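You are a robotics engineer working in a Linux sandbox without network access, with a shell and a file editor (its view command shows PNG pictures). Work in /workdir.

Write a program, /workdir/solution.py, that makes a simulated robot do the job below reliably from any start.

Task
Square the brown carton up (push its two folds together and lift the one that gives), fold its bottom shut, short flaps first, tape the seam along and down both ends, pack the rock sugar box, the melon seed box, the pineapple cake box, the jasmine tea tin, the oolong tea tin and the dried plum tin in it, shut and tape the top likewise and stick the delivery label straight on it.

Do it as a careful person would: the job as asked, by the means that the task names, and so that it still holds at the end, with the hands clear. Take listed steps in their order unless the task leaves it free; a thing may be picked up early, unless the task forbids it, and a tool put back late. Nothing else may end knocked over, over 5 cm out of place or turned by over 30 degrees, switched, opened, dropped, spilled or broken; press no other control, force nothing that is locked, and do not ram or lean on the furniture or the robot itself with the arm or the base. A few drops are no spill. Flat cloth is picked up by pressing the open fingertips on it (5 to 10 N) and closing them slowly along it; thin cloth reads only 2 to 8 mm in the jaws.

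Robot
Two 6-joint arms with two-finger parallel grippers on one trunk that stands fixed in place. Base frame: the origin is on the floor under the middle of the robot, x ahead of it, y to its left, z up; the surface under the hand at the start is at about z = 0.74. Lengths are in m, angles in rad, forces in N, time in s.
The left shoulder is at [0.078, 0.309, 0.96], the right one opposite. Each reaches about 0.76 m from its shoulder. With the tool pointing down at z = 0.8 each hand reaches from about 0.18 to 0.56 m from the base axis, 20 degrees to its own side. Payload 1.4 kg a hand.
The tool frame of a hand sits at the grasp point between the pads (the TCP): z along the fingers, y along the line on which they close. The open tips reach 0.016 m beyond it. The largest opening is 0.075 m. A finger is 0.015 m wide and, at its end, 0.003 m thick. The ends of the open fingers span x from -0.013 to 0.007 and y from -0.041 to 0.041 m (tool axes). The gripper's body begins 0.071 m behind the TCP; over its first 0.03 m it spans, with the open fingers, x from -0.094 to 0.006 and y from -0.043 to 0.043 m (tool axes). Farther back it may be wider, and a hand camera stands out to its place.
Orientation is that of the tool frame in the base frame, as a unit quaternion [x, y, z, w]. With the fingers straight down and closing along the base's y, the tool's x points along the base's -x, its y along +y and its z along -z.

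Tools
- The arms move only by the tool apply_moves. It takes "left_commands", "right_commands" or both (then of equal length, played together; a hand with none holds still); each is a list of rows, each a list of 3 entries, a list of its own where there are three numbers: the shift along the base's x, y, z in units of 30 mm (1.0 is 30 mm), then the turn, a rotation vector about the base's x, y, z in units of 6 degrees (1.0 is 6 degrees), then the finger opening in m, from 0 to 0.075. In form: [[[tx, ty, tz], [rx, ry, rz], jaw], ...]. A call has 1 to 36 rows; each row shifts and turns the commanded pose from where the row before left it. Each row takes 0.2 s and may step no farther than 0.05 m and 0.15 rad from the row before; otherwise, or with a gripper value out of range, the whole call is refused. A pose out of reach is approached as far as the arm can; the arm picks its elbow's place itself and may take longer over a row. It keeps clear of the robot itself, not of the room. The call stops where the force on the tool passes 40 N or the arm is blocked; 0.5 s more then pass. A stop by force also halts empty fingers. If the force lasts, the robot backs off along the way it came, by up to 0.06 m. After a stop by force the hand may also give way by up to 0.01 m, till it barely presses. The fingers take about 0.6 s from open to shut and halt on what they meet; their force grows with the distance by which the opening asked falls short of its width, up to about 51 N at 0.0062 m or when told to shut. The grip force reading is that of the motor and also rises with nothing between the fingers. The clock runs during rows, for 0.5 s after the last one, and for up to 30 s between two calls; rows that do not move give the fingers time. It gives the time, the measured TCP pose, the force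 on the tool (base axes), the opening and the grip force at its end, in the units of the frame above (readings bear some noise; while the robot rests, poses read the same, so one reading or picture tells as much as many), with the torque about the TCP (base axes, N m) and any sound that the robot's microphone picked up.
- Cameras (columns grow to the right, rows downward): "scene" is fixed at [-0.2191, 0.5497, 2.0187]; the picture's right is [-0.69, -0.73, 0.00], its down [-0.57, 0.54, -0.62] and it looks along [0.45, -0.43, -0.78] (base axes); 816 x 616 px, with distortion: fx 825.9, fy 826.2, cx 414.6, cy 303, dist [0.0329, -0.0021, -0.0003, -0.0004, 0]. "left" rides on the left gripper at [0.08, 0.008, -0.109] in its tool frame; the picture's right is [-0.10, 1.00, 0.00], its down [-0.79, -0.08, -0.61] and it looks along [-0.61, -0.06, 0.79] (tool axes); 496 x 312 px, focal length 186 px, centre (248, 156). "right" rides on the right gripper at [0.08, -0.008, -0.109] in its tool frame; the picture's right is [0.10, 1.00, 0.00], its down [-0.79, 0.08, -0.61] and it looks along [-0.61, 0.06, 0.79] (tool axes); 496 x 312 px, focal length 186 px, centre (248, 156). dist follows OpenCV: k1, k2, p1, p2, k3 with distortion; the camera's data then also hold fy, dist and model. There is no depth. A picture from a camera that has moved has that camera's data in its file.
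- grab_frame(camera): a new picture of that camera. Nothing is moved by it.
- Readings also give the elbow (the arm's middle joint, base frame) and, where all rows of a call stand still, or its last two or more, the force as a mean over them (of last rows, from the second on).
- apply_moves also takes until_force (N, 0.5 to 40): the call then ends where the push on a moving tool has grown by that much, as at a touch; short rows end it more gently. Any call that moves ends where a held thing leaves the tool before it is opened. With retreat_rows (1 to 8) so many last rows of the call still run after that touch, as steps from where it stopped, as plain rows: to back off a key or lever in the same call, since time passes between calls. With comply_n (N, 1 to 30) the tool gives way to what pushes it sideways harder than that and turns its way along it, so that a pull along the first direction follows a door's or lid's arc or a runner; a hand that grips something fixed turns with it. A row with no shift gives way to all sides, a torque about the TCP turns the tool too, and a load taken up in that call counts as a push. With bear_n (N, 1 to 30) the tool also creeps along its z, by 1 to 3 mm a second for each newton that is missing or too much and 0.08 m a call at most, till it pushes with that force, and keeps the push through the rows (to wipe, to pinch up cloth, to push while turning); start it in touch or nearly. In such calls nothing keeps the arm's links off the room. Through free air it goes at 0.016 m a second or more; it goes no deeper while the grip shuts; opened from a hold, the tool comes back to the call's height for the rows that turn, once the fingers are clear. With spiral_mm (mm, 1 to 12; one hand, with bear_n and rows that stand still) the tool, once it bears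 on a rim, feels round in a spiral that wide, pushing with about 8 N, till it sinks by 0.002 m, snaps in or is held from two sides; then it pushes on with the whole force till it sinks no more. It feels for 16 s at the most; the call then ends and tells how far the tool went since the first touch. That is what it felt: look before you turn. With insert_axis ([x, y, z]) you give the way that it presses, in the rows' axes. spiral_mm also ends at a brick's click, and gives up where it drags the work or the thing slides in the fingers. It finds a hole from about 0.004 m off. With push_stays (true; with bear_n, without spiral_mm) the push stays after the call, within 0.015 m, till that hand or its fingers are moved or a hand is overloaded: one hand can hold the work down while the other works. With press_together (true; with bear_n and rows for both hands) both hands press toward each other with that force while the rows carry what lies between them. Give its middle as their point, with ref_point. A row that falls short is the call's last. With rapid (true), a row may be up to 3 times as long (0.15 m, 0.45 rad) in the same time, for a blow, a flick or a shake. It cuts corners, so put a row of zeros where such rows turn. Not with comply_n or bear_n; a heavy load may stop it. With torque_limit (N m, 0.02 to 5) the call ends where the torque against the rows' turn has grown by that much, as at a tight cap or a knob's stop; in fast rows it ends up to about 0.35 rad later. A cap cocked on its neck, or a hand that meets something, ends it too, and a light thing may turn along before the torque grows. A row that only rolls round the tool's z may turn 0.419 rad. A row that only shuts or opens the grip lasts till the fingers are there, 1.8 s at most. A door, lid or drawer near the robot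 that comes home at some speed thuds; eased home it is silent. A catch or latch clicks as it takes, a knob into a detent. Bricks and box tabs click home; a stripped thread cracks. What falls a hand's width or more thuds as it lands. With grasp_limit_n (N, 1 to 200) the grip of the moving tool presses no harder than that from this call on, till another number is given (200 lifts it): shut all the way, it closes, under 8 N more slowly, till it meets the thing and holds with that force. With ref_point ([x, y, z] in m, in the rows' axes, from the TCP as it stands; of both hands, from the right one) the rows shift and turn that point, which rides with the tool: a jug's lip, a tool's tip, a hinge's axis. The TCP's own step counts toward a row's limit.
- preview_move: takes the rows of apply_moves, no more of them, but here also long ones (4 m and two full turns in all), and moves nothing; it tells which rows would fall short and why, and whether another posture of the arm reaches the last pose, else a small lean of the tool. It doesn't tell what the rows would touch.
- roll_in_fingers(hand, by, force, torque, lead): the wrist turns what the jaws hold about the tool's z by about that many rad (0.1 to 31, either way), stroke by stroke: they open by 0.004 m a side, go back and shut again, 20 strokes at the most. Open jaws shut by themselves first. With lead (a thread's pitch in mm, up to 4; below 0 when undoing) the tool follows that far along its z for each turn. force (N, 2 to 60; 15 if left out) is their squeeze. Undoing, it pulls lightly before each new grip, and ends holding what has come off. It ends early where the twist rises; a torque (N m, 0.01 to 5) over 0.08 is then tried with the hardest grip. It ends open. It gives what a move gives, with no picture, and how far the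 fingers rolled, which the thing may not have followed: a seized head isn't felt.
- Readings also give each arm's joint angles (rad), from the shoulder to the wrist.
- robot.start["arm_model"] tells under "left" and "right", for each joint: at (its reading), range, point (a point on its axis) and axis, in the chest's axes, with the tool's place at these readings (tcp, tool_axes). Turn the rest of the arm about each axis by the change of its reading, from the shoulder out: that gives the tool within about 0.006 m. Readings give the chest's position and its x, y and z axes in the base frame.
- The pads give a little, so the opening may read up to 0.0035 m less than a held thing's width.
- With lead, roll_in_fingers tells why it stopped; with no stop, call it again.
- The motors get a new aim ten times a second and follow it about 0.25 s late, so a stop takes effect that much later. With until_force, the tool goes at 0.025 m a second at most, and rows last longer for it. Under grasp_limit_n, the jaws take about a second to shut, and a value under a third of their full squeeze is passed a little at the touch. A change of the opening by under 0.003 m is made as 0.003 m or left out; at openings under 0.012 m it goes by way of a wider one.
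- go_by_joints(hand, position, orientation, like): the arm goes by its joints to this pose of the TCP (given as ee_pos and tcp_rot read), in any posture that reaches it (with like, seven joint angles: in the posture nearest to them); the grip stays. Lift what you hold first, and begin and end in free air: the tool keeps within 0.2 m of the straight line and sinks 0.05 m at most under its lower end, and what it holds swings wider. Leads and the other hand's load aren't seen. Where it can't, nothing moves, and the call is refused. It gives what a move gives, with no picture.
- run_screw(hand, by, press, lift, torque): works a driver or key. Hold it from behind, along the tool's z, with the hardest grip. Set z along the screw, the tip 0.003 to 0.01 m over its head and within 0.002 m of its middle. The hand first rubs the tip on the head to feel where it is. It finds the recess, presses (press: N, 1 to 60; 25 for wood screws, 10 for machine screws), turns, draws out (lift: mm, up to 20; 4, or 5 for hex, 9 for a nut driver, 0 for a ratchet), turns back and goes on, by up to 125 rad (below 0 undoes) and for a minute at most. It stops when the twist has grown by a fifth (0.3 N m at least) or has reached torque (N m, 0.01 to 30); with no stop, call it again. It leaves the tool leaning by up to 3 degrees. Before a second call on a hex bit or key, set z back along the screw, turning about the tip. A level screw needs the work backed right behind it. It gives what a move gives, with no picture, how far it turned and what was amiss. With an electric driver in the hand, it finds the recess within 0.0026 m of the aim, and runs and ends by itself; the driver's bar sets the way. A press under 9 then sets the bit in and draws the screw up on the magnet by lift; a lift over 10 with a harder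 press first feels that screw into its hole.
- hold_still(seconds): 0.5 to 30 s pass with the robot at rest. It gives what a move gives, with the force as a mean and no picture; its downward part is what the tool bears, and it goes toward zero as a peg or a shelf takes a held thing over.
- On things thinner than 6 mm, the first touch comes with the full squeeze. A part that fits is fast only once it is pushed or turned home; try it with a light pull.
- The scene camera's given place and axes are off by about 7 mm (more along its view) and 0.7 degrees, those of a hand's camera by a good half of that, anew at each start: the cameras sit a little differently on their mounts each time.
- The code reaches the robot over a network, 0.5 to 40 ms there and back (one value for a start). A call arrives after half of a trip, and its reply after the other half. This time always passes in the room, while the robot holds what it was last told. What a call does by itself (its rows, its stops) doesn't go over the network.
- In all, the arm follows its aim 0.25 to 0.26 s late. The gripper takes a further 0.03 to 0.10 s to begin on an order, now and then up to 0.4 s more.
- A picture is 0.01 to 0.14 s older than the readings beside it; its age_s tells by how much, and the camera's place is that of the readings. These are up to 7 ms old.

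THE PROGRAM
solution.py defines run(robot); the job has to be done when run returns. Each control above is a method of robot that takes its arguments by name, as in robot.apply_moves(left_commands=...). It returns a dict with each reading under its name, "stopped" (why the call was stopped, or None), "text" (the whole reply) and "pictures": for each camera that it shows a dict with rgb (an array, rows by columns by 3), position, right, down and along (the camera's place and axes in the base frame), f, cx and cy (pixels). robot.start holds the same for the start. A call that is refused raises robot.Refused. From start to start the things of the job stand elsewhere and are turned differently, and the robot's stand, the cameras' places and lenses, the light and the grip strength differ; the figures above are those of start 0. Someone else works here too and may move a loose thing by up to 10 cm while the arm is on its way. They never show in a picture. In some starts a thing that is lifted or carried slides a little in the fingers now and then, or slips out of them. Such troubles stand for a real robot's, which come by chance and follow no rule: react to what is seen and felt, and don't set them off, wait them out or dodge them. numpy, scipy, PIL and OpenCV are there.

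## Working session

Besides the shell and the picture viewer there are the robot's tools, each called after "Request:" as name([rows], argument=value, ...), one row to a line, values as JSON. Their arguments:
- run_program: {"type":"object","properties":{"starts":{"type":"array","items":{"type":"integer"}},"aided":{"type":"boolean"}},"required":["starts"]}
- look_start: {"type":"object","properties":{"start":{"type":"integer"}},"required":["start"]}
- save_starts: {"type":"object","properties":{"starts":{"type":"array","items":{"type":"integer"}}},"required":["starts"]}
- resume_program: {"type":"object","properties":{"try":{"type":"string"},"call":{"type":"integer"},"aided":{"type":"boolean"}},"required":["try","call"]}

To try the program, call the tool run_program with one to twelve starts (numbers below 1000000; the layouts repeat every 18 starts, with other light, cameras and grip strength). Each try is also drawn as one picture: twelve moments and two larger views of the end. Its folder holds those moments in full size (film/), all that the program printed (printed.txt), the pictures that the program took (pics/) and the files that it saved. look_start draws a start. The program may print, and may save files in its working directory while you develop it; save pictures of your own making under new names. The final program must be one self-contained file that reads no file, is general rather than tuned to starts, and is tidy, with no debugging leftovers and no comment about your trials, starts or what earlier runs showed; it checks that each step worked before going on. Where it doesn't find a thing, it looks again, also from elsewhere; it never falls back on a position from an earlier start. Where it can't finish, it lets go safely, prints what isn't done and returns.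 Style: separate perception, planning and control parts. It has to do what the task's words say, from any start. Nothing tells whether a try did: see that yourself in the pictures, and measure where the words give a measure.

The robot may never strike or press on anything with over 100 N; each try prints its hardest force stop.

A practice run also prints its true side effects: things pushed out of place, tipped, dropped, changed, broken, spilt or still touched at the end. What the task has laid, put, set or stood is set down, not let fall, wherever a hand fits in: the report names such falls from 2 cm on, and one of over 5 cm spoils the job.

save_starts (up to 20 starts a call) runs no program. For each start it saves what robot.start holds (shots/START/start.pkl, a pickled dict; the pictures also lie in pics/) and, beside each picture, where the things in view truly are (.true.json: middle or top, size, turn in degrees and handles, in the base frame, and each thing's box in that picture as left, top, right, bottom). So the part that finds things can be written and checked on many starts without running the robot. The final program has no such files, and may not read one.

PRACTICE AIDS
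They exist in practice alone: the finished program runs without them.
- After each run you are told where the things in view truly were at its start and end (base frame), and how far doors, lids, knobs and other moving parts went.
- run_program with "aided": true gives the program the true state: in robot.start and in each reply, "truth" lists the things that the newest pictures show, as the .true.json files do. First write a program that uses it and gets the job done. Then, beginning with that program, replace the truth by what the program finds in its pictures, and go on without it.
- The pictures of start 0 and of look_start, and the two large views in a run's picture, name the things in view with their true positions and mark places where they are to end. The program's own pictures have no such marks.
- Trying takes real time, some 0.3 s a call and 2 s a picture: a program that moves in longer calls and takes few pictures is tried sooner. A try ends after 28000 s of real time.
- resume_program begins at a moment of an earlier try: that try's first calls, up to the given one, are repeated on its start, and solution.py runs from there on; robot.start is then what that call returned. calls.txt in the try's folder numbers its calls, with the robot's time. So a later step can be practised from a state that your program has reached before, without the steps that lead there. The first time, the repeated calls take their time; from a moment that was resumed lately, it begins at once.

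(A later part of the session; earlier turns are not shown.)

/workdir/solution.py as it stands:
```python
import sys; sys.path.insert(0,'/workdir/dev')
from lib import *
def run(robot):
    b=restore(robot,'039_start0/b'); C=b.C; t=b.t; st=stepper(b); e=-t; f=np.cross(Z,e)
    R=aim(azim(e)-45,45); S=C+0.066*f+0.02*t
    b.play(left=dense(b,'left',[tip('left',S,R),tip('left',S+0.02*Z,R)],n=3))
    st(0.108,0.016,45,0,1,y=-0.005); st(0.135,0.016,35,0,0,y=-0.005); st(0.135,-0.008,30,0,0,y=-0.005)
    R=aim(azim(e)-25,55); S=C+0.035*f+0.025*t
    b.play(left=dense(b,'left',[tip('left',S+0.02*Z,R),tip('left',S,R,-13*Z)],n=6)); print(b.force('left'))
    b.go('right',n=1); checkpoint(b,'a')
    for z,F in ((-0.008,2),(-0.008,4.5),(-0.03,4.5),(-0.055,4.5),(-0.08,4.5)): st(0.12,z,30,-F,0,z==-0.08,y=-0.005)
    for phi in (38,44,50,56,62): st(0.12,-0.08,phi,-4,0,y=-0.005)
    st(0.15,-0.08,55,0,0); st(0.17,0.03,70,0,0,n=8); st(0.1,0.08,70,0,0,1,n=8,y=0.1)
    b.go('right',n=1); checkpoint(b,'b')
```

```bash
cd /workdir; cat src/e_travel.py src/g_control.py; cat dev/build.py
```

```text
# ======================================================================================
# Planning: free ways
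# ======================================================================================

ROBOT_BODY = [standing_block(vec(-0.03, 0), (0.3, 0.8, 0.9), foot=0),
              standing_block(vec(-0.05, 0), (0.2, 0.2, 1.9), foot=0)]
PARKED = {hand: vec(-0.55, -0.35, 1.55, 1.3, math.pi / 2, 0) for hand in SIDE}
TRAVEL_MARGIN = 0.03


class Trouble(Exception):
    """A step didn't go as it should."""


class Space:
    """What one arm has to keep clear of."""

    def __init__(self, hand, blocks, others=None, load=None):
        self.hand, self.others, self.load = hand, others, load
        blocks = list(blocks) + ROBOT_BODY
        self.middles = np.array([b.middle for b in blocks])
        self.halves = np.array([b.half for b in blocks])
        self.axes = np.array([b.axes for b in blocks])

    def clearance(self, q, jaw, fingers=True):
        """Least distance of the arm from anything; the fingers may be left out where they are to touch."""
        balls = arm_balls(self.hand, q, jaw, self.load)[0 if fingers else 12:-4]
        points, radii = balls[:, :3], balls[:, 3]
        d = np.abs((points[None] - self.middles[:, None]) @ self.axes) - self.halves[:, None]
        gaps = np.linalg.norm(np.maximum(d, 0), axis=-1) + np.minimum(d.max(axis=-1), 0)
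        least = min((gaps - radii).min(), (points[:, 2] - radii).min() - TABLE)
        if self.others is not None:
            apart = np.linalg.norm(points[:, None] - self.others[:, :3], axis=-1)
            least = min(least, (apart - radii[:, None] - self.others[:, 3]).min())
        return least


def plan_travel(space, start, goal, jaw):
    """Joint postures from start to goal, with clear straight joint moves between them."""
    hand = space.hand
    ends = [(q, space.clearance(q, jaw) - 0.003) for q in (start, goal)]

    def is_clear(q):
        needed = min(TRAVEL_MARGIN, *(c + 0.04 * np.abs(q - end).max() for end, c in ends))
        return space.clearance(q, jaw) >= needed

    def is_free(a, b):
        steps = int(np.abs((b - a) * vec(1, 1, 1, 0.6, 0.6, 0.5)).max() / 0.025) + 2
        order = sorted(range(1, steps), key=lambda i: -(i & -i))
        return all(is_clear(a + (b - a) * i / steps) for i in order)

    if is_free(start, goal):
        return [start, goal]
    nodes = [start, goal, PARKED[hand]]
    for q in (start, goal):
        p, R = forward(hand, q)
        for back, up in ((0.04, 0), (0.08, 0), (0, 0.05), (0.04, 0.05), (0, 0.11), (0.08, 0.1), (0.04, 0.18)):
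            via, room = inverse(hand, p - back * R[:, 2] + up * Z, R)
            if room > 0.02:
                nodes.append(via)
        nodes += [q - vec(0, lift, 0, 0, 0, 0) for lift in (0.15, 0.35, 0.7)]
    chance = np.random.default_rng(0)
    blocked, free = {(0, 1), (1, 0)}, set()
    for spread in (0.0, 0.2, 0.35, 0.6):
        for _ in range(40 if spread else 0):
            q = start + (goal - start) * chance.choice([0, 1, chance.random()]) + chance.normal(0, spread, 6)
            nodes.append(np.clip(q - vec(0, spread, 0, 0, 0, 0), JOINT_MIN + 0.2, JOINT_MAX - 0.2))
        nodes[2:] = [q for q in nodes[2:] if is_clear(q) and inverse(hand, *forward(hand, q))[1] > 0]
        for _ in range(400):
            way = shortest_way(nodes, blocked)
            if way is None:
                break
            for a, b in zip(way, way[1:]):
                if (a, b) not in free and not is_free(nodes[a], nodes[b]):
                    blocked |= {(a, b), (b, a)}
                    break
                free.add((a, b))
            else:
                return [nodes[i] for i in way]
    raise Trouble(f'no free way for the {hand} arm')


def shortest_way(nodes, blocked):
    """Indices of the shortest chain from node 0 to node 1 that uses no blocked pair."""
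    nodes = np.array(nodes)
    lengths = np.linalg.norm(nodes[:, None] - nodes, axis=-1) + 0.1
    queue, done = [(0.0, 0.0, [0])], set()
    while queue:
        _, cost, way = heapq.heappop(queue)
        last = way[-1]
        if last == 1:
            return way
        if last not in done:
            done.add(last)
            for i in range(len(nodes)):
                if i not in done and (last, i) not in blocked:
                    total = cost + lengths[last, i]
                    heapq.heappush(queue, (total + lengths[i, 1], total, way + [i]))
    return None


def merit(space, waypoints, fingers=False):
    """How comfortable a chain of waypoints is, in joint room and clearance; below 0 it can't be done."""
    worst = 1.0
    for w in waypoints:
        worst = min(worst, w.joints(space.hand, space.load)[1] / 0.3)
        if worst < 0:
            break
        worst = min(worst, space.clearance(inverse(space.hand, w.p, w.R)[0], w.jaw, fingers) / 0.02)
    return worst


def best_of(options, score, what):
    """The option with the highest score; the first among equals."""
    top, best = max(((score(option), option) for option in options), key=lambda pair: pair[0])
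    if top < 0:
        raise Trouble(f'no way to {what}')
    return best


# ======================================================================================
# Control
# ======================================================================================

class Slipped(Trouble):
    """A held thing has left the fingers."""


class Arms:
    """Moves the two arms through waypoints and keeps the newest readings."""

    def __init__(self, robot):
        self.robot = robot
        self.reply = robot.start
        self.load = {hand: None for hand in SIDE}
        self.command = {hand: (*self.pose(hand), self.width(hand)) for hand in SIDE}
        self.sounds = []

    # ---- readings

    def pose(self, hand):
        return vec(*self.reply[hand + '_ee_pos']), Rotation.from_quat(self.reply[hand + '_tcp_rot']).as_matrix()

    def tip(self, hand):
        p, R = self.pose(hand)
        return p + R @ TIP

    def joints(self, hand):
        return np.delete(vec(*self.reply[hand + '_joint angles']), 2)

    def width(self, hand):
        return self.reply[hand + '_width']

    def force(self, hand):
        """The force that the tool exerts, beyond carrying its load."""
        felt = vec(*self.reply.get(hand + '_mean force', self.reply[hand + '_ft_force']))
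        return -felt - (self.load[hand].weight * Z if self.load[hand] else 0)

    def balls(self, hand):
        return arm_balls(hand, self.joints(hand), self.width(hand), self.load[hand])

    def here(self, hand, **changes):
        return replace(Waypoint(*self.pose(hand), self.command[hand][2]), **changes)

    def heard(self, sound):
        """Whether this sound came since the last time of asking."""
        found = any(sound in line for line in self.sounds)
        self.sounds = [line for line in self.sounds if sound not in line]
        return found

    # ---- rows

    def _call(self, method, **arguments):
        try:
            self.reply = getattr(self.robot, method)(**arguments)
        except self.robot.Refused as refusal:
            raise Trouble(f'move refused: {refusal}') from None
        self.sounds += [line for line in self.reply['text'].split('\n') if 'heard' in line]
        return self.reply

    def _play(self, paths):
        """Send commanded poses (p, R, jaw), one a row; the shorter path waits at its end."""
        length = max(map(len, paths.values()))
        paths = {hand: path + path[-1:] * (length - len(path)) for hand, path in paths.items()}
        for first in range(0, length, 36):
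            commands = {}
            for hand, path in paths.items():
                part = [self.command[hand]] + path[first:first + 36]
                commands[hand + '_commands'] = [
                    [((b[0] - a[0]) / 0.03).tolist(), (np.degrees(to_rotvec(b[1] @ a[1].T)) / 6).tolist(),
                     float(np.clip(b[2], 0, OPEN))] for a, b in zip(part, part[1:])]
            reply = self._call('apply_moves', **commands)
            for hand, path in paths.items():
                self.command[hand] = path[min(first + 36, length) - 1]
            if reply['stopped'] or 'out of reach' in reply['text']:
                for hand in SIDE if reply['stopped'] else paths:
                    self.command[hand] = (*self.pose(hand), self.command[hand][2])
                why = reply['stopped'] or 'a pose was out of reach'
                raise (Slipped if 'left the tool' in why else Trouble)(why.split(';')[0])

    def _command_for(self, hand, waypoint):
        q, room = waypoint.joints(hand, self.load[hand])
        if room < -0.08:
            raise Trouble(f'a pose is out of reach of the {hand} arm')
        return (*forward(hand, np.clip(q, JOINT_MIN + 0.01, JOINT_MAX - 0.01)), waypoint.jaw)

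    @staticmethod
    def _rows_needed(a, b, speed):
        return max(norm(b[0] - a[0]) / min(0.2 * speed, 0.045),
                   norm(to_rotvec(b[1] @ a[1].T)) / min(0.8 * speed, 0.135))

    # ---- moves

    def follow(self, speed=0.1, rows=1, **chains):
        """Take one hand, or both in step, along straight lines through their waypoints."""
        last = dict(self.command)
        paths = {hand: [] for hand in chains}
        for i in range(max(map(len, chains.values()))):
            goals = {hand: self._command_for(hand, chain[min(i, len(chain) - 1)]) for hand, chain in chains.items()}
            count = max(rows, *(math.ceil(self._rows_needed(last[hand], goals[hand], speed)) for hand in chains))
            for hand, (p, R, jaw) in goals.items():
                p0, R0, jaw0 = last[hand]
                w = to_rotvec(R @ R0.T)
                paths[hand] += [(p0 + (p - p0) * t, from_rotvec(w * t) @ R0, jaw)
                                for t in np.arange(1, count + 1) / count]
                last[hand] = (p, R, jaw)
        self._play(paths)

    def go(self, hand, *waypoints, speed=0.1, rows=1):
        self.follow(speed, rows, **{hand: waypoints})

    def by_joints(self, hand, postures, jaw, speed=0.22):
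        """Move through joint postures, evenly in the joints between them."""
        path, last = [], self.command[hand]
        for a, b in zip(postures, postures[1:]):
            t = 0.0
            while t < 1:
                step = 1 - t
                while True:
                    command = self._command_for(hand, Waypoint(*forward(hand, a + (b - a) * (t + step)), jaw))
                    if self._rows_needed(last, command, speed) <= 1 or step < 1e-3:
                        break
                    step *= 0.8
                path.append(command)
                last, t = command, t + step + 1e-9
        self._play({hand: path})

    def settle(self, hand, waypoint, tolerance=0.002):
        """In free air, take out what friction leaves of the error."""
        for _ in range(3):
            p, R = self.pose(hand)
            shift, spin = waypoint.p - p, to_rotvec(waypoint.R @ R.T)
            if norm(shift) < tolerance and norm(spin) < 0.02 or norm(shift) > 0.03 or norm(spin) > 0.13:
                return
            p0, R0, jaw = self.command[hand]
            self._play({hand: [(p0 + 0.8 * shift, from_rotvec(0.8 * spin) @ R0, jaw)]})

    def grip(self, hand, jaw, limit=None):
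        """Open or shut the fingers where they are; returns the opening reached."""
        if limit is not None:
            self._call('apply_moves', grasp_limit_n=limit,
                       **{hand + '_commands': [[[0, 0, 0], [0, 0, 0], self.command[hand][2]]]})
        self._play({hand: [(*self.command[hand][:2], jaw)] * 3})
        return self.width(hand)

    def relax(self, *hands):
        """Stop pushing, without moving."""
        self.follow(0.15, 2, **{hand: [self.here(hand)] for hand in hands})

    def wait(self, seconds):
        self._call('hold_still', seconds=seconds)


import glob,sys
s=''.join(open(f).read() for f in sorted(glob.glob('/workdir/src/*.py'))).rstrip()+'\n'
open('/workdir/dev/full.py','w').write(s)
if 'final' in sys.argv: open('/workdir/solution.py','w').write(s)
```

```bash
cd /workdir; for r in 016 020 024 025 027; do echo "#### $r"; cat runs/${r}_start0/solution.py; done
```

```text
#### 016
import sys; sys.path.insert(0,'/workdir/dev')
from lib import *
def run(robot):
    b=Bot(Counted(robot))
    c=b.truth['brown carton']; yaw=c['yaw']
    e=V(np.cos(rad(yaw)),np.sin(rad(yaw)),0); A=V(*c['centre'])-0.11*e; A[2]=TABLE; B=A+0.22*e; C=A+0.37*e
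    RL=lean(e,32,10); J=0; RR=lean(-e,0,20)
    b.play(left=b.jline('left',A-0.012*e+0.15*Z,lean(e,35,25),J),right=b.jline('right',C+0.03*e+0.15*Z,lean(-e,0,15),J))
    b.play(left=b.line('left',A-0.022*e+0.07*Z,RL),right=b.line('right',C+0.025*e+0.05*Z,RR))
    b.play(left=dense(b,'left',[tip('left',A-0.012*e,RL,-3*Z,J)],step=0.01),right=dense(b,'right',[tip('right',C+0.02*e,RR,-2*Z,J)],step=0.01)); tl=tipof(b,'left'); tr=tipof(b,'right'); print(tl-A,tr-C)
    b.play(right=dense(b,'right',[tip('right',C+0.02*e+(tr[2]-TABLE+0.004)*Z,RR,0*Z,J)],n=2))
    b.play(right=dense(b,'right',[tip('right',C+(tr[2]-TABLE+0.004)*Z,RR,-3*e,J)],n=3))
    c=b.truth['brown carton']; yaw=c['yaw']
    e=V(np.cos(rad(yaw)),np.sin(rad(yaw)),0); A=V(*c['centre'])-0.11*e; A[2]=TABLE; B=A+0.22*e
    off=tipof(b,'right')-(B+0.15*e); print('off',off)
    for th,Fr in ((0,15),(2,27),(6,28),(10,27),(15,25),(20,22),(30,15),(40,12),(50,10),(60,10),(70,10),(80,10),(90,10),(100,8),(110,6),(120,5),(130,4),(140,3)):
        r=np.cos(rad(th))*e+np.sin(rad(th))*Z; tg=np.cos(rad(th))*Z-np.sin(rad(th))*e
        C=B+0.15*r; F=-Fr*r+min(2.7,th*0.2)*tg
        R=lean(e,np.interp(th,[20,90],[0,25]),np.interp(th,[0,90],[20,25]))
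        t=C+R@RR.T@(off-0.012*Z)
        Fl=max(0,-F@e)
        if th==0: t=C+off
        elif th<10: t=C+off-0.012*Z*th/10
        if th<=90: L=dense(b,'left',[tip('left',tl,RL,-(3+Fl/3)*Z+Fl*e*0.7,J)],n=5)
        elif th==100: L=b.line('left',tl-0.12*e+0.16*Z,lean(e,45,20),n=5)
        else: L=None
        if th==100: b.play(left=L); L=None
        ok=b.play(left=L,right=dense(b,'right',[tip('right',t,R,F,J)],n=5))
        c=b.truth['brown carton']
        print(th,b.force('left'),b.force('right'),((tipof(b,'right')-t)*1000).round(),c['centre'],c['yaw'],c['tilt'],b.truth['brown carton left wall']['now'])
        if th in (20,90,140): b.grab('scene'); b.grab('right')
        if th in (120,): b.v=(A,e); b.go('left',n=1); checkpoint(b,'a')
        if not ok: break
    p,R=b.pose('right')
    b.go('right',p,R,n=4)
    b.go('right',p+0.05*Z+0.04*e,n=6);cart(b)
    b.go('right',p+0.11*Z+0.15*e,lean(e,0,40),n=8);cart(b)
    b.grab('scene'); b.go('left',n=5); cart(b); checkpoint(b,'b')
#### 020
import sys; sys.path.insert(0,'/workdir/dev')
from lib import *
def run(robot):
    b=restore(robot,'018_start0/b')
    c=b.truth['brown carton']; yaw=c['yaw']
    e=V(np.cos(rad(yaw)),np.sin(rad(yaw)),0); f=np.cross(Z,e); M=V(*c['centre']); M[2]=TABLE+0.078
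    G=V(*b.truth['brown carton back wall']['centre'])-0.107*f-0.02*e
    g=45; z=np.cos(rad(g))*f+np.sin(rad(g))*e; R0=frame(z,Z); R=rot(-e,rad(22))@R0
    b.play(right=b.jline('right',V(0.35,-0.42,1.0),aim(0,70)),left=b.line('left',b.cmd['left'][0]+V(0,0.06,0.03)))
    P0=G-0.05*R[:,2]-0.012*Z
    b.play(left=b.jline('left',P0-0.06*e+0.04*Z-0.01*f,R,0.06)); b.go('left',P0); b.show('left'); b.grab('left')
    b.go('left',G); b.go('left',jaw=0,n=4); b.show('left'); cart(b); b.grab('left')
    off=G-M
    for k in np.linspace(0,1,5)[1:]:
        Q=rot(-e,rad(90*k)); c=M-0.02*f*k; c[2]=TABLE+0.078*np.cos(k*np.pi/2)+0.127*np.sin(k*np.pi/2)+0.012
        b.go('left',c+Q@off,Q@R0,step=0.02); b.show('left'); cart(b)
    b.grab('scene')
    b.go('left',b.cmd['left'][0]-0.02*Z,n=4); b.show('left'); cart(b)
    b.go('left',jaw=0.04,n=4); cart(b)
    p,R=b.cmd['left']; b.go('left',p+0.05*Z-0.07*e); b.grab('scene'); b.go('left',n=1); cart(b)
    checkpoint(b,'b')
#### 024
import sys; sys.path.insert(0,'/workdir/dev')
from lib import *
def run(robot):
    b=restore(robot,'020_start0/b'); T=b.truth
    c=T['brown carton']; e=hd(c['yaw']); f=np.cross(Z,e); M=V(*c['centre'])
    G=M-0.06*e; G[2]=0.967
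    R=frame(np.cos(rad(40))*-Z+np.sin(rad(40))*e,f)
    b.play(left=b.jline('left',G+0.06*Z-0.03*e,R,0.05)); b.go('left',G); b.go('left',jaw=0,n=4)
    b.go('left',*press('left',G,R,-3*Z),n=3); print(state(b)); b.go('left',n=1); checkpoint(b,'a')
    c=T['brown carton']; e=hd(c['yaw']); f=np.cross(Z,e); M=V(*c['centre'])
    h='right'; B=M+0.11*e; B[2]=0.913; n=-e
    def key(be,Ft,a,d,r0=0.06):
        r=np.cos(rad(be))*Z+np.sin(rad(be))*n; tg=np.cos(rad(be))*n-np.sin(rad(be))*Z
        return tip(h,B+d*f+r0*r-0.005*tg,lean(n,a,np.interp(be,[40,90],[20,5])),Ft*tg)
    b.play(**{h:b.jline(h,*key(-30,0,30,0.025,0.09))})
    for be,Ft,a,d in ((-20,0,30,.025),(0,1,30,.025),(10,3,30,.025),(20,4,30,.025),(30,5,30,.025),(45,5,25,.025),(60,5,20,.035),(75,5,10,.05),(90,5,5,.05),(110,5,0,.05),(130,5,0,.05),(110,0,0,.05),(90,0,0,.05),(60,0,0,.05),(30,0,0,.05)):
        b.play(**{h:dense(b,h,[key(be,Ft,a,d)],n=4)}); b.go(h,n=2)
        t=tipof(b,h)-B; F=b.force(h)
        print(be,F,'r',(t@n*1000).round(),(t[2]*1000).round(),(t@f*1000).round(),'M',round(-F@n*t[2]+F[2]*(t@n),2),state(b))
        if be in (45,130): b.grab('scene'); b.grab(h)
    b.go(h,b.cmd[h][0]+0.03*Z-0.1*n,lean(-n,0,45))
    b.grab('scene'); b.go('left',n=1); print(state(b))
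    checkpoint(b,'b')
#### 025
import sys; sys.path.insert(0,'/workdir/dev')
from lib import *
def run(robot):
    b=restore(robot,'024_start0/b'); T=b.truth
    c=T['brown carton']; e=hd(c['yaw']); f=np.cross(Z,e); M=V(*c['centre'])
    b.go('left',*b.pose('left'),n=2); b.go('left',jaw=0.04,n=3); b.go('left',b.cmd['left'][0]+0.05*Z-0.05*e)
    h='left'; B=M-0.11*e; B[2]=0.913; n=e
    def key(be,Ft,a,d,r0=0.06):
        r=np.cos(rad(be))*Z+np.sin(rad(be))*n; tg=np.cos(rad(be))*n-np.sin(rad(be))*Z
        return tip(h,B+d*f+r0*r-0.005*tg,lean(n,a,np.interp(be,[40,90],[20,5])),Ft*tg)
    b.play(**{h:b.jline(h,*key(-30,0,30,0.04,0.1))})
    G=M+0.06*e; G[2]=0.967
    R=max((frame(np.cos(rad(40))*-Z-np.sin(rad(40))*e,s*f) for s in (1,-1)),key=lambda R:ik('right',G,R)[1]); print(ik('right',G,R))
    b.play(right=b.jline('right',G+0.06*Z+0.03*e,R,0.05)); b.go('right',G); b.go('right',jaw=0,n=4)
    b.go('right',*press('right',G,R,-3*Z),n=3); print(state(b))
    for be,Ft,a,d in ((-20,0,30,.04),(0,1,30,.04),(20,4,30,.04),(45,4,25,.04),(75,3,10,.04),(110,3,0,.04),(130,3,0,.04),(90,0,0,.04),(30,0,0,.04)):
        b.play(**{h:dense(b,h,[key(be,Ft,a,d)],n=5)})
        print(be,b.force(h),state(b))
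    b.go(h,b.cmd[h][0]+0.08*Z-0.03*n,lean(n,10,45))
    b.grab('scene'); b.go('left',n=1); checkpoint(b,'a')
    c=T['brown carton']; e=hd(c['yaw']); f=np.cross(Z,e); M=V(*c['centre'])
    B=M+0.152*f-0.03*e; B[2]=0.917; n=-f
    def key2(be,Ft,Fr=0):
        r=np.cos(rad(be))*Z+np.sin(rad(be))*n; tg=np.cos(rad(be))*n-np.sin(rad(be))*Z
        R=aim(azim(f)-35,np.interp(be,[0,90],[55,70]))
        t=B+0.055*r-tg*np.interp(be,[0,45],[0.022,0.004])
        return tip(h,t,R,Ft*tg-Fr*r)
    k=key2(-10,0); b.play(left=b.jline(h,k[0]+0.05*Z,k[1])); 
    for be,Ft in ((-10,0),(0,1),(10,4),(20,7),(30,7),(45,6),(60,5),(75,5),(90,5),(95,8)):
        b.play(**{h:dense(b,h,[key2(be,Ft)],n=4)}); b.go(h,n=2)
        print(be,b.force(h),state(b))
    b.grab('scene'); b.go('left',n=1); checkpoint(b,'b')
#### 027
import sys; sys.path.insert(0,'/workdir/dev')
from lib import *
def run(robot):
    b=restore(robot,'026_start0/b'); T=b.truth
    b.play(**{h:b.line(h,*b.pose(h),n=5) for h in SIDE})
    c=T['brown carton']; e=hd(c['yaw']); f=np.cross(Z,e); M=V(*c['centre'])
    b.play(left=b.line('left',b.cmd['left'][0]+0.03*f+0.05*Z-0.05*e,n=4),right=b.line('right',jaw=0.04,n=4))
    b.go('right',b.cmd['right'][0]+0.06*Z+0.05*e)
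    h='right'; B=M+0.11*e; B[2]=0.913; n=-e
    def key(be,Ft,a,d,r0=0.06):
        r=np.cos(rad(be))*Z+np.sin(rad(be))*n; tg=np.cos(rad(be))*n-np.sin(rad(be))*Z
        return tip(h,B+d*f+r0*r-0.005*tg,lean(n,a,np.interp(be,[40,90],[20,5])),Ft*tg)
    k=key(30,0,0,0.05); b.play(right=b.jline(h,k[0]+0.05*Z,k[1],0)); b.play(**{h:dense(b,h,[k])})
    for top,hold in ((125,10),(125,30),(135,6)):
        b.play(**{h:dense(b,h,[key(90,1,0,0.05),key(top,3 if top<135 else 6,0,0.05)],n=4)}); b.go(h,n=2); s=state(b,'RBF')
        b.robot.hold_still(seconds=hold)
        b.play(**{h:dense(b,h,[key(100,0,0,0.05),key(40,0,0,0.05)],n=2)}); b.go(h,n=3); print(hold,s,state(b,'RBF')[-8:])
    b.go(h,b.cmd[h][0]+0.08*Z-0.03*n,lean(n,10,45))
    b.go('left',n=1); checkpoint(b,'a')
    c=T['brown carton']; e=hd(c['yaw']); f=np.cross(Z,e); M=V(*c['centre']); M[2]=0.917
    def key2(h,be,Ft,r0=0.056):
        B,n=(M+0.152*f,-f) if h=='left' else (M,f)
        r=np.cos(rad(be))*Z+np.sin(rad(be))*n; tg=np.cos(rad(be))*n-np.sin(rad(be))*Z
        R=aim(azim(e)-15,np.interp(be,[0,90],[35,45])) if h=='left' else aim(azim(f)+40,45)
        return tip(h,B+r0*r-tg*0.006,R,Ft*tg)
    K={h:key2(h,-30,0) for h in SIDE}
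    b.play(**{h:b.jline(h,k[0]+0.07*Z,k[1]) for h,k in K.items()}); b.play(**{h:dense(b,h,[k]) for h,k in K.items()})
    for be,Ft in ((0,1),(8,4),(18,8),(30,8),(45,6),(60,5),(75,5),(90,5),(92,8)):
        b.play(**{h:dense(b,h,[key2(h,be,Ft)],n=4) for h in SIDE}); b.go(h,n=2)
        print(be,b.force('left'),b.force('right'),state(b))
    b.grab('scene'); b.grab('left'); b.go('left',n=1); b.v=(M,e,f); checkpoint(b,'b')
```

```bash
cd /workdir; cat dev/lib.py
```

```text
import numpy as np, time, cv2
from scipy.spatial.transform import Rotation as Rot
np.set_printoptions(precision=4,suppress=True,linewidth=160)
TABLE=0.74
X,Y,Z=np.eye(3)
rad=np.radians
def V(*a): return np.array(a,float)
def unit(v): v=np.asarray(v,float); return v/np.linalg.norm(v)
def rot(axis,ang): return Rot.from_rotvec(unit(axis)*ang).as_matrix()
def rotvec(R): return Rot.from_matrix(R).as_rotvec()
def frame(z,y):
    z=unit(z); y=unit(y-z*np.dot(y,z)); return np.column_stack([np.cross(y,z),y,z])
def aim(az,pitch,roll=0):
    """tool frame: fingers toward azimuth az, pitch below horizontal, rolled (degrees)"""
    az,pitch=rad(az),rad(pitch)
    z=V(np.cos(az)*np.cos(pitch),np.sin(az)*np.cos(pitch),-np.sin(pitch))
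    return frame(z,V(-np.sin(az),np.cos(az),0))@rot(Z,rad(roll))
LO=V(-2.583,-1.536,0.035,-1.536,0.035,-2.059); HI=V(3.019,2.059,3.054,1.536,3.107,2.059)
SIDE={'left':1,'right':-1}
R0=np.array([[0,0,1],[0,1,0],[-1,0,0.]])
def fk(hand,q,links=False):
    s=SIDE[hand]; b=V(0.06,0.3*s,0.96)
    A=rot(Z,-s*q[0]); sh=b+A@V(0.02,0,0)
    A=A@rot(Y,q[1]); el=sh+A@V(0,0,0.264)
    A=A@rot(Y,q[2]-np.pi/2); j4=el+A@V(0.245,0,0.06)
    A=A@rot(Y,q[3]); w=j4+A@V(0.074,0,0)
    A=A@rot(Z,s*(q[4]-np.pi/2))@rot(X,-s*q[5])
    R=A@R0; p=w+R@V(0.044,0,0.1664)
    return (p,R,np.array([sh,el,j4,w])) if links else (p,R)
L1,L2=0.264,np.hypot(0.245,0.06); BEND=np.arctan2(0.245,0.06)
def ik(hand,p,R):
    """joint angles and margin (rad; negative if not reachable)"""
    s=SIDE[hand]; w=p-R@V(0.044,0,0.1664)-V(0.06,0.3*s,0.96)
    az=np.arctan2(w[1],w[0]); A=rot(Z,az); z=A.T@R[:,2]
    yaw=np.arcsin(np.clip(z[1],-1,1)); best=None
    pitch=np.arctan2(-z[2],z[0])
    if pitch<-np.pi/2: pitch+=2*np.pi
    r=np.hypot(w[0],w[1])-0.02-0.074*np.cos(pitch); h=w[2]+0.074*np.sin(pitch)
    d=np.hypot(r,h); c=(d*d-L1*L1-L2*L2)/(2*L1*L2)
    e=np.arccos(np.clip(c,-1,1))
    q2=np.arctan2(r,h)-np.arctan2(L2*np.sin(e),L1+L2*np.cos(e))
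    q3=e-BEND+np.pi/2
    q4=pitch-q2-(q3-np.pi/2)
    B=(A@rot(Y,pitch)@rot(Z,yaw)).T@R@R0.T
    q=V(-s*az,q2,q3,q4,np.pi/2+s*yaw,-s*np.arctan2(B[2,1],B[1,1]))
    m=min((q-LO).min(),(HI-q).min(),(L1+L2-d)*10)
    return q,m
def q6(r,h): return np.delete(np.array(r[h+'_joint angles']),2)

class Bot:
    def __init__(s,robot,cmd=None):
        s.robot=robot; s.r=robot.start; s.cmd={}; s.jaw={}; s.truth={}
        for h in SIDE: s.cmd[h]=s.pose(h); s.jaw[h]=s.r[h+'_width']
        s.note(s.r)
    def note(s,r):
        for t in r.get('truth',[]): s.truth[t['name']]=t
    def pose(s,h): return np.array(s.r[h+'_ee_pos']),Rot.from_quat(s.r[h+'_tcp_rot']).as_matrix()
    def force(s,h): return np.array(s.r.get(h+'_mean force',s.r[h+'_ft_force']))
    def call(s,**k):
        s.r=s.robot.apply_moves(**k); s.note(s.r)
        extra=[l for l in s.r['text'].split('\n') if not l.startswith(('left_','right_','chest','clock')) and 'joints allow' not in l and 'stops so far' not in l and l!=s.r['stopped']]
        if extra or s.r['stopped']: print('   !',(s.r['stopped'] or '')[:70],*extra)
        return s.r
    def rows(s,h,path):
        p,R=s.cmd[h]; out=[]
        for (p2,R2,j) in path:
            out.append([((p2-p)/0.03).tolist(),(np.degrees(rotvec(R2@R.T))/6).tolist(),float(np.clip(j,0,0.075))]); p,R=p2,R2
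        return out
    def play(s,left=None,right=None,**k):
        paths={h:p for h,p in (('left',left),('right',right)) if p}
        n=max(len(p) for p in paths.values())
        for h in paths: paths[h]=paths[h]+[paths[h][-1]]*(n-len(paths[h]))
        for i in range(0,n,36):
            r=s.call(**{h+'_commands':s.rows(h,p[i:i+36]) for h,p in paths.items()},**k)
            short='out of reach' in r['text']
            for h,p in paths.items():
                e=p[i:i+36][-1]; s.cmd[h]=e[:2]; s.jaw[h]=e[2]
                if r['stopped'] or short: s.cmd[h]=s.pose(h)
            if r['stopped'] and 'as was asked' not in r['stopped']:
                for h in SIDE: s.cmd[h]=s.pose(h)
            if r['stopped'] or short: return False
        return True
    def line(s,h,p=None,R=None,jaw=None,step=0.03,turn=0.12,start=None,n=None):
        p0,Ra=(start or s.cmd[h])[:2]; p=p0 if p is None else np.asarray(p,float); R=Ra if R is None else R
        jaw=(start[2] if start and len(start)>2 else s.jaw[h]) if jaw is None else jaw
        w=rotvec(R@Ra.T); n=n or max(1,int(np.ceil(max(np.linalg.norm(p-p0)/step,np.linalg.norm(w)/turn))))
        return [(p0+(p-p0)*t,Rot.from_rotvec(w*t).as_matrix()@Ra,jaw) for t in np.arange(1,n+1)/n]
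    def jline(s,h,p,R,jaw=None,start=None,step=0.04,turn=0.13):
        p0,Ra=(start or s.cmd[h])[:2]; jaw=s.jaw[h] if jaw is None else jaw
        qa,_=ik(h,p0,Ra); qb,m=ik(h,np.asarray(p,float),R)
        if m<0: raise ValueError(f'unreachable {h} {p} {qb} {m}')
        for n in range(1,200):
            P=[fk(h,qa+(qb-qa)*t) for t in np.arange(n+1)/n]
            if all(np.linalg.norm(a[0]-b[0])<step and np.linalg.norm(rotvec(a[1]@b[1].T))<turn for a,b in zip(P,P[1:])): break
        return [(a,b,jaw) for a,b in P[1:]]
    def go(s,h,p=None,R=None,jaw=None,step=0.03,turn=0.12,n=None,**k): return s.play(**{h:s.line(h,p,R,jaw,step,turn,n=n)},**k)
    def jgo(s,h,p,R,jaw=None): return s.play(**{h:s.jline(h,p,R,jaw)})
    def grab(s,c):
        r=s.robot.grab_frame(camera=c); s.note(r); s.last=r; return r['pictures'][c]
    def show(s,h,tag=''):
        p,R=s.pose(h); print(f"{tag} t={s.r['clock']} {h[0]} p={p} err={(p-s.cmd[h][0])*1000} rerr={np.degrees(rotvec(R@s.cmd[h][1].T)).round(1)} F={s.force(h)} T={s.r[h+'_ft_torque']} w={s.r[h+'_width']} g={s.r[h+'_gripper_force']}")

CAM={'left':V(0.08,0.008,-0.109),'right':V(0.08,-0.008,-0.109)}
def view_pose(target,az,pitch,dist,off=20,roll=0):
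    """tool pose with the camera at dist from target, which lies off degrees from the tool z"""
    R=aim(az,pitch,roll); d=R@V(-np.sin(rad(off)),0,np.cos(rad(off)))
    return np.asarray(target)-d*dist-R@V(0.08,0,-0.109),R
def save(name,pic,flip=False):
    im=pic['rgb'][:,:,::-1]
    cv2.imwrite(name+'.png',im[::-1,::-1] if flip else im)
def project(pic,P):
    d=np.atleast_2d(P)-pic['position']; z=d@pic['along']; x=d@pic['right']/z; y=d@pic['down']/z
    if 'dist' in pic:
        k1,k2,p1,p2,k3=pic['dist']; r=x*x+y*y; g=1+r*(k1+r*(k2+r*k3))
        x,y=x*g+2*p1*x*y+p2*(r+2*x*x),y*g+p1*(r+2*y*y)+2*p2*x*y
    return np.stack([pic['cx']+pic['f']*x,pic['cy']+pic.get('fy',pic['f'])*y],-1)
def rays(pic,uv):
    uv=np.atleast_2d(np.asarray(uv,float)); K=np.array([[pic['f'],0,pic['cx']],[0,pic.get('fy',pic['f']),pic['cy']],[0,0,1]])
    n=cv2.undistortPoints(uv[:,None],K,np.array(pic.get('dist',np.zeros(5)),float))[:,0]
    return n[:,:1]*pic['right']+n[:,1:]*pic['down']+pic['along']
def on_plane(pic,uv,z):
    d=rays(pic,uv); return pic['position']+d*((z-pic['position'][2])/d[:,2:])
def loadpic(f):
    import json
    f=f[:-4] if f.endswith('.png') else f
    p={k:(np.array(v) if isinstance(v,list) else v) for k,v in json.load(open(f+'.json')).items()}
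    p['rgb']=cv2.imread(f+'.png')[:,:,::-1].copy(); return p
def ortho(pic,o,ex,ey,w,h,res):
    """view of the plane through o (picture middle); ex to the right, ey down"""
    a,b=np.meshgrid((np.arange(w)-w/2)*res,(np.arange(h)-h/2)*res)
    uv=project(pic,(o+a[...,None]*ex+b[...,None]*ey).reshape(-1,3)).reshape(h,w,2).astype(np.float32)
    return cv2.remap(pic['rgb'],uv[...,0],uv[...,1],cv2.INTER_CUBIC)
import pickle,os
class Counted:
    def __init__(s,robot,n=0): s._r=robot; s.n=n; s.start=robot.start
    def __getattr__(s,k):
        f=getattr(s._r,k)
        if k=='Refused': return f
        def g(**a):
            s.n+=1; return f(**a)
        return g
def checkpoint(b,name):
    rb=b.robot; b.robot=None; b.last=None
    pickle.dump((rb.n,b),open(name+'.pkl','wb')); b.robot=rb; print('CHECKPOINT',name,'call',rb.n,'t',b.r['clock'])
def restore(robot,path):
    n,b=pickle.load(open('/workdir/runs/'+path+'.pkl','rb')); b.robot=Counted(robot,n); return b
def settle(b,h,p,R,n=3,tol=0.003):
    for i in range(n):
        pm,Rm=b.pose(h)
        if np.linalg.norm(pm-p)<tol and np.linalg.norm(rotvec(R@Rm.T))<0.02: break
        b.go(h,b.cmd[h][0]+p-pm,R@Rm.T@b.cmd[h][1])
KQ=V(80,80,80,10,10,10)
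def jac(h,q):
    p,R=fk(h,q); J=np.zeros((6,6))
    for i in range(6):
        d=np.zeros(6); d[i]=1e-5; p2,R2=fk(h,q+d); J[:3,i]=(p2-p)/1e-5; J[3:,i]=rotvec(R2@R.T)/1e-5
    return J
def press(h,p,R,F=V(0,0,0),at=None,T=V(0,0,0)):
    """command that holds the tool at p,R while it pushes with F at the point at"""
    q,m=ik(h,p,R); T=T+(np.cross(at-p,F) if at is not None else 0)
    qc=q+jac(h,q).T@np.r_[F,T]/KQ
    if m<0 or (qc<LO).any() or (qc>HI).any(): raise ValueError(f'press limit {h} {p} {qc.round(2)} {m:.2f}')
    return fk(h,np.clip(qc,LO+0.01,HI-0.01))
TIP=V(-0.003,0,0.016)
def tip(h,t,R,F=V(0,0,0),jaw=0): return (*press(h,t-R@TIP,R,F,t),jaw)
def dense(b,h,keys,step=0.02,turn=0.1,n=None):
    out=[]; cur=(*b.cmd[h],b.jaw[h])
    for k in keys: out+=b.line(h,k[0],k[1],k[2],step,turn,start=cur,n=n); cur=k
    return out
def cart(b):
    t=b.truth; s=''
    for k,v in t.items():
        if k.startswith('brown carton ') and 'now' in v: s+=' '+''.join(w[0] for w in k.split()[2:]).upper()+('k' if 'back' in k else '')+f"={v['now']:.0f}"
    c=t['brown carton']; print('   carton',c['centre'],c['yaw'],c['tilt'],s)

def lean(d,a,out=0,y=None):
    """fingers down, leaning by a degrees toward the level direction d, by out toward +x; closing along d (or y)"""
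    n=np.cross(Z,d); n=n*np.sign(n[0])
    z=unit(-Z+np.tan(rad(a))*d+np.tan(rad(out))*n); y=d if y is None else y
    R=frame(z,y)
    return R if R[0,0]<0 else frame(z,-y)
def tipof(b,h): p,R=b.pose(h); return p+R@TIP
def azim(v): return np.degrees(np.arctan2(v[1],v[0]))
def hd(a): return V(np.cos(rad(a)),np.sin(rad(a)),0)
def state(b,names='FBF BBF LBF RBF LW'):
    t=b.truth; s=''
    for k,v in t.items():
        if k.startswith('brown carton ') and 'now' in v:
            n=''.join(w[0] for w in k.split()[2:]).upper()
            if n in names.split(): s+=f" {n}={v['now']:.0f}"
    c=t['brown carton']; return f"{c['centre']} {c['yaw']} {c['tilt']}{s}"
def cframe(b):
    c=b.truth['brown carton']; e=hd(c['yaw']); f=np.cross(Z,e); M=V(*c['centre']); M[2]=0.917; return M,e,f
def gun_R(t,phi):
    f=rad(phi); u=-(np.cos(f)*t+np.sin(f)*Z); w=np.cross(Z,t); return np.column_stack([u,np.cross(w,u),w])
def marg(h,p,R):
    q,m=ik(h,p,R); return min(m,rad(80)-abs(q[4]-np.pi/2))
ROLLER=V(0.1425,-0.0515,0); GCOM=V(0.03,0.005,-0.01)
def gun_key(b,r,t,phi,F=V(0,0,0)):
    G=gun_R(t,phi); p=r+G@b.pg; W=4.3*Z; com=r+G@(GCOM-ROLLER)
    return (*press('right',p,G@b.Rg,F+W,None,np.cross(r-p,F)+np.cross(com-p,W)),0)
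def roller(b):
    p,R=b.pose('right'); G=R@b.Rg.T; return p-G@b.pg
def stepper(b):
    h='right'; C=b.C; t=b.t; w=np.cross(Z,t)
    def st(x,z,phi,Ft,Fz,pic=0,n=4,y=0):
        b.call=lambda **k:(setattr(b,'r',b.robot.apply_moves(**k)),b.note(b.r),b.r)[2]
        b.play(right=dense(b,h,[gun_key(b,C+x*t+z*Z+y*w,t,phi,Ft*t-Fz*Z)],n=n)); del b.call
        r=roller(b)-C; F=b.force(h)+4.3*Z; G=b.pose(h)[1]@b.Rg.T; a=np.degrees(rotvec(G@gun_R(t,phi).T))
        s=' '.join(l for l in b.r['text'].split('\n') if 'heard' in l)+(b.r['stopped'] or '')
        if pic:
            b.grab('scene'); b.grab('left'); g=b.truth['red tape gun']; d=V(*g['centre'])-(roller(b)-G@ROLLER); d2=V(*g['handles'][0])-(roller(b)+G@(V(-0.094,-0.017,0)-ROLLER))
            s+=f' true-read c {d@t:.3f} {d@w:.3f} {d[2]:.3f} h {d2@t:.3f} {d2@w:.3f} {d2[2]:.3f}'
        print(f'{x*1e3:.0f} {z*1e3:.0f} {phi}: r {r@t*1e3:.0f} {r@w*1e3:.0f} {r[2]*1e3:.0f} a {a@t:.0f} {a@w:.0f} {a[2]:.0f} F {F@t:.1f} {F@w:.1f} {F[2]:.1f}',state(b,'FBF BBF').split(']')[1],s)
    return st
```

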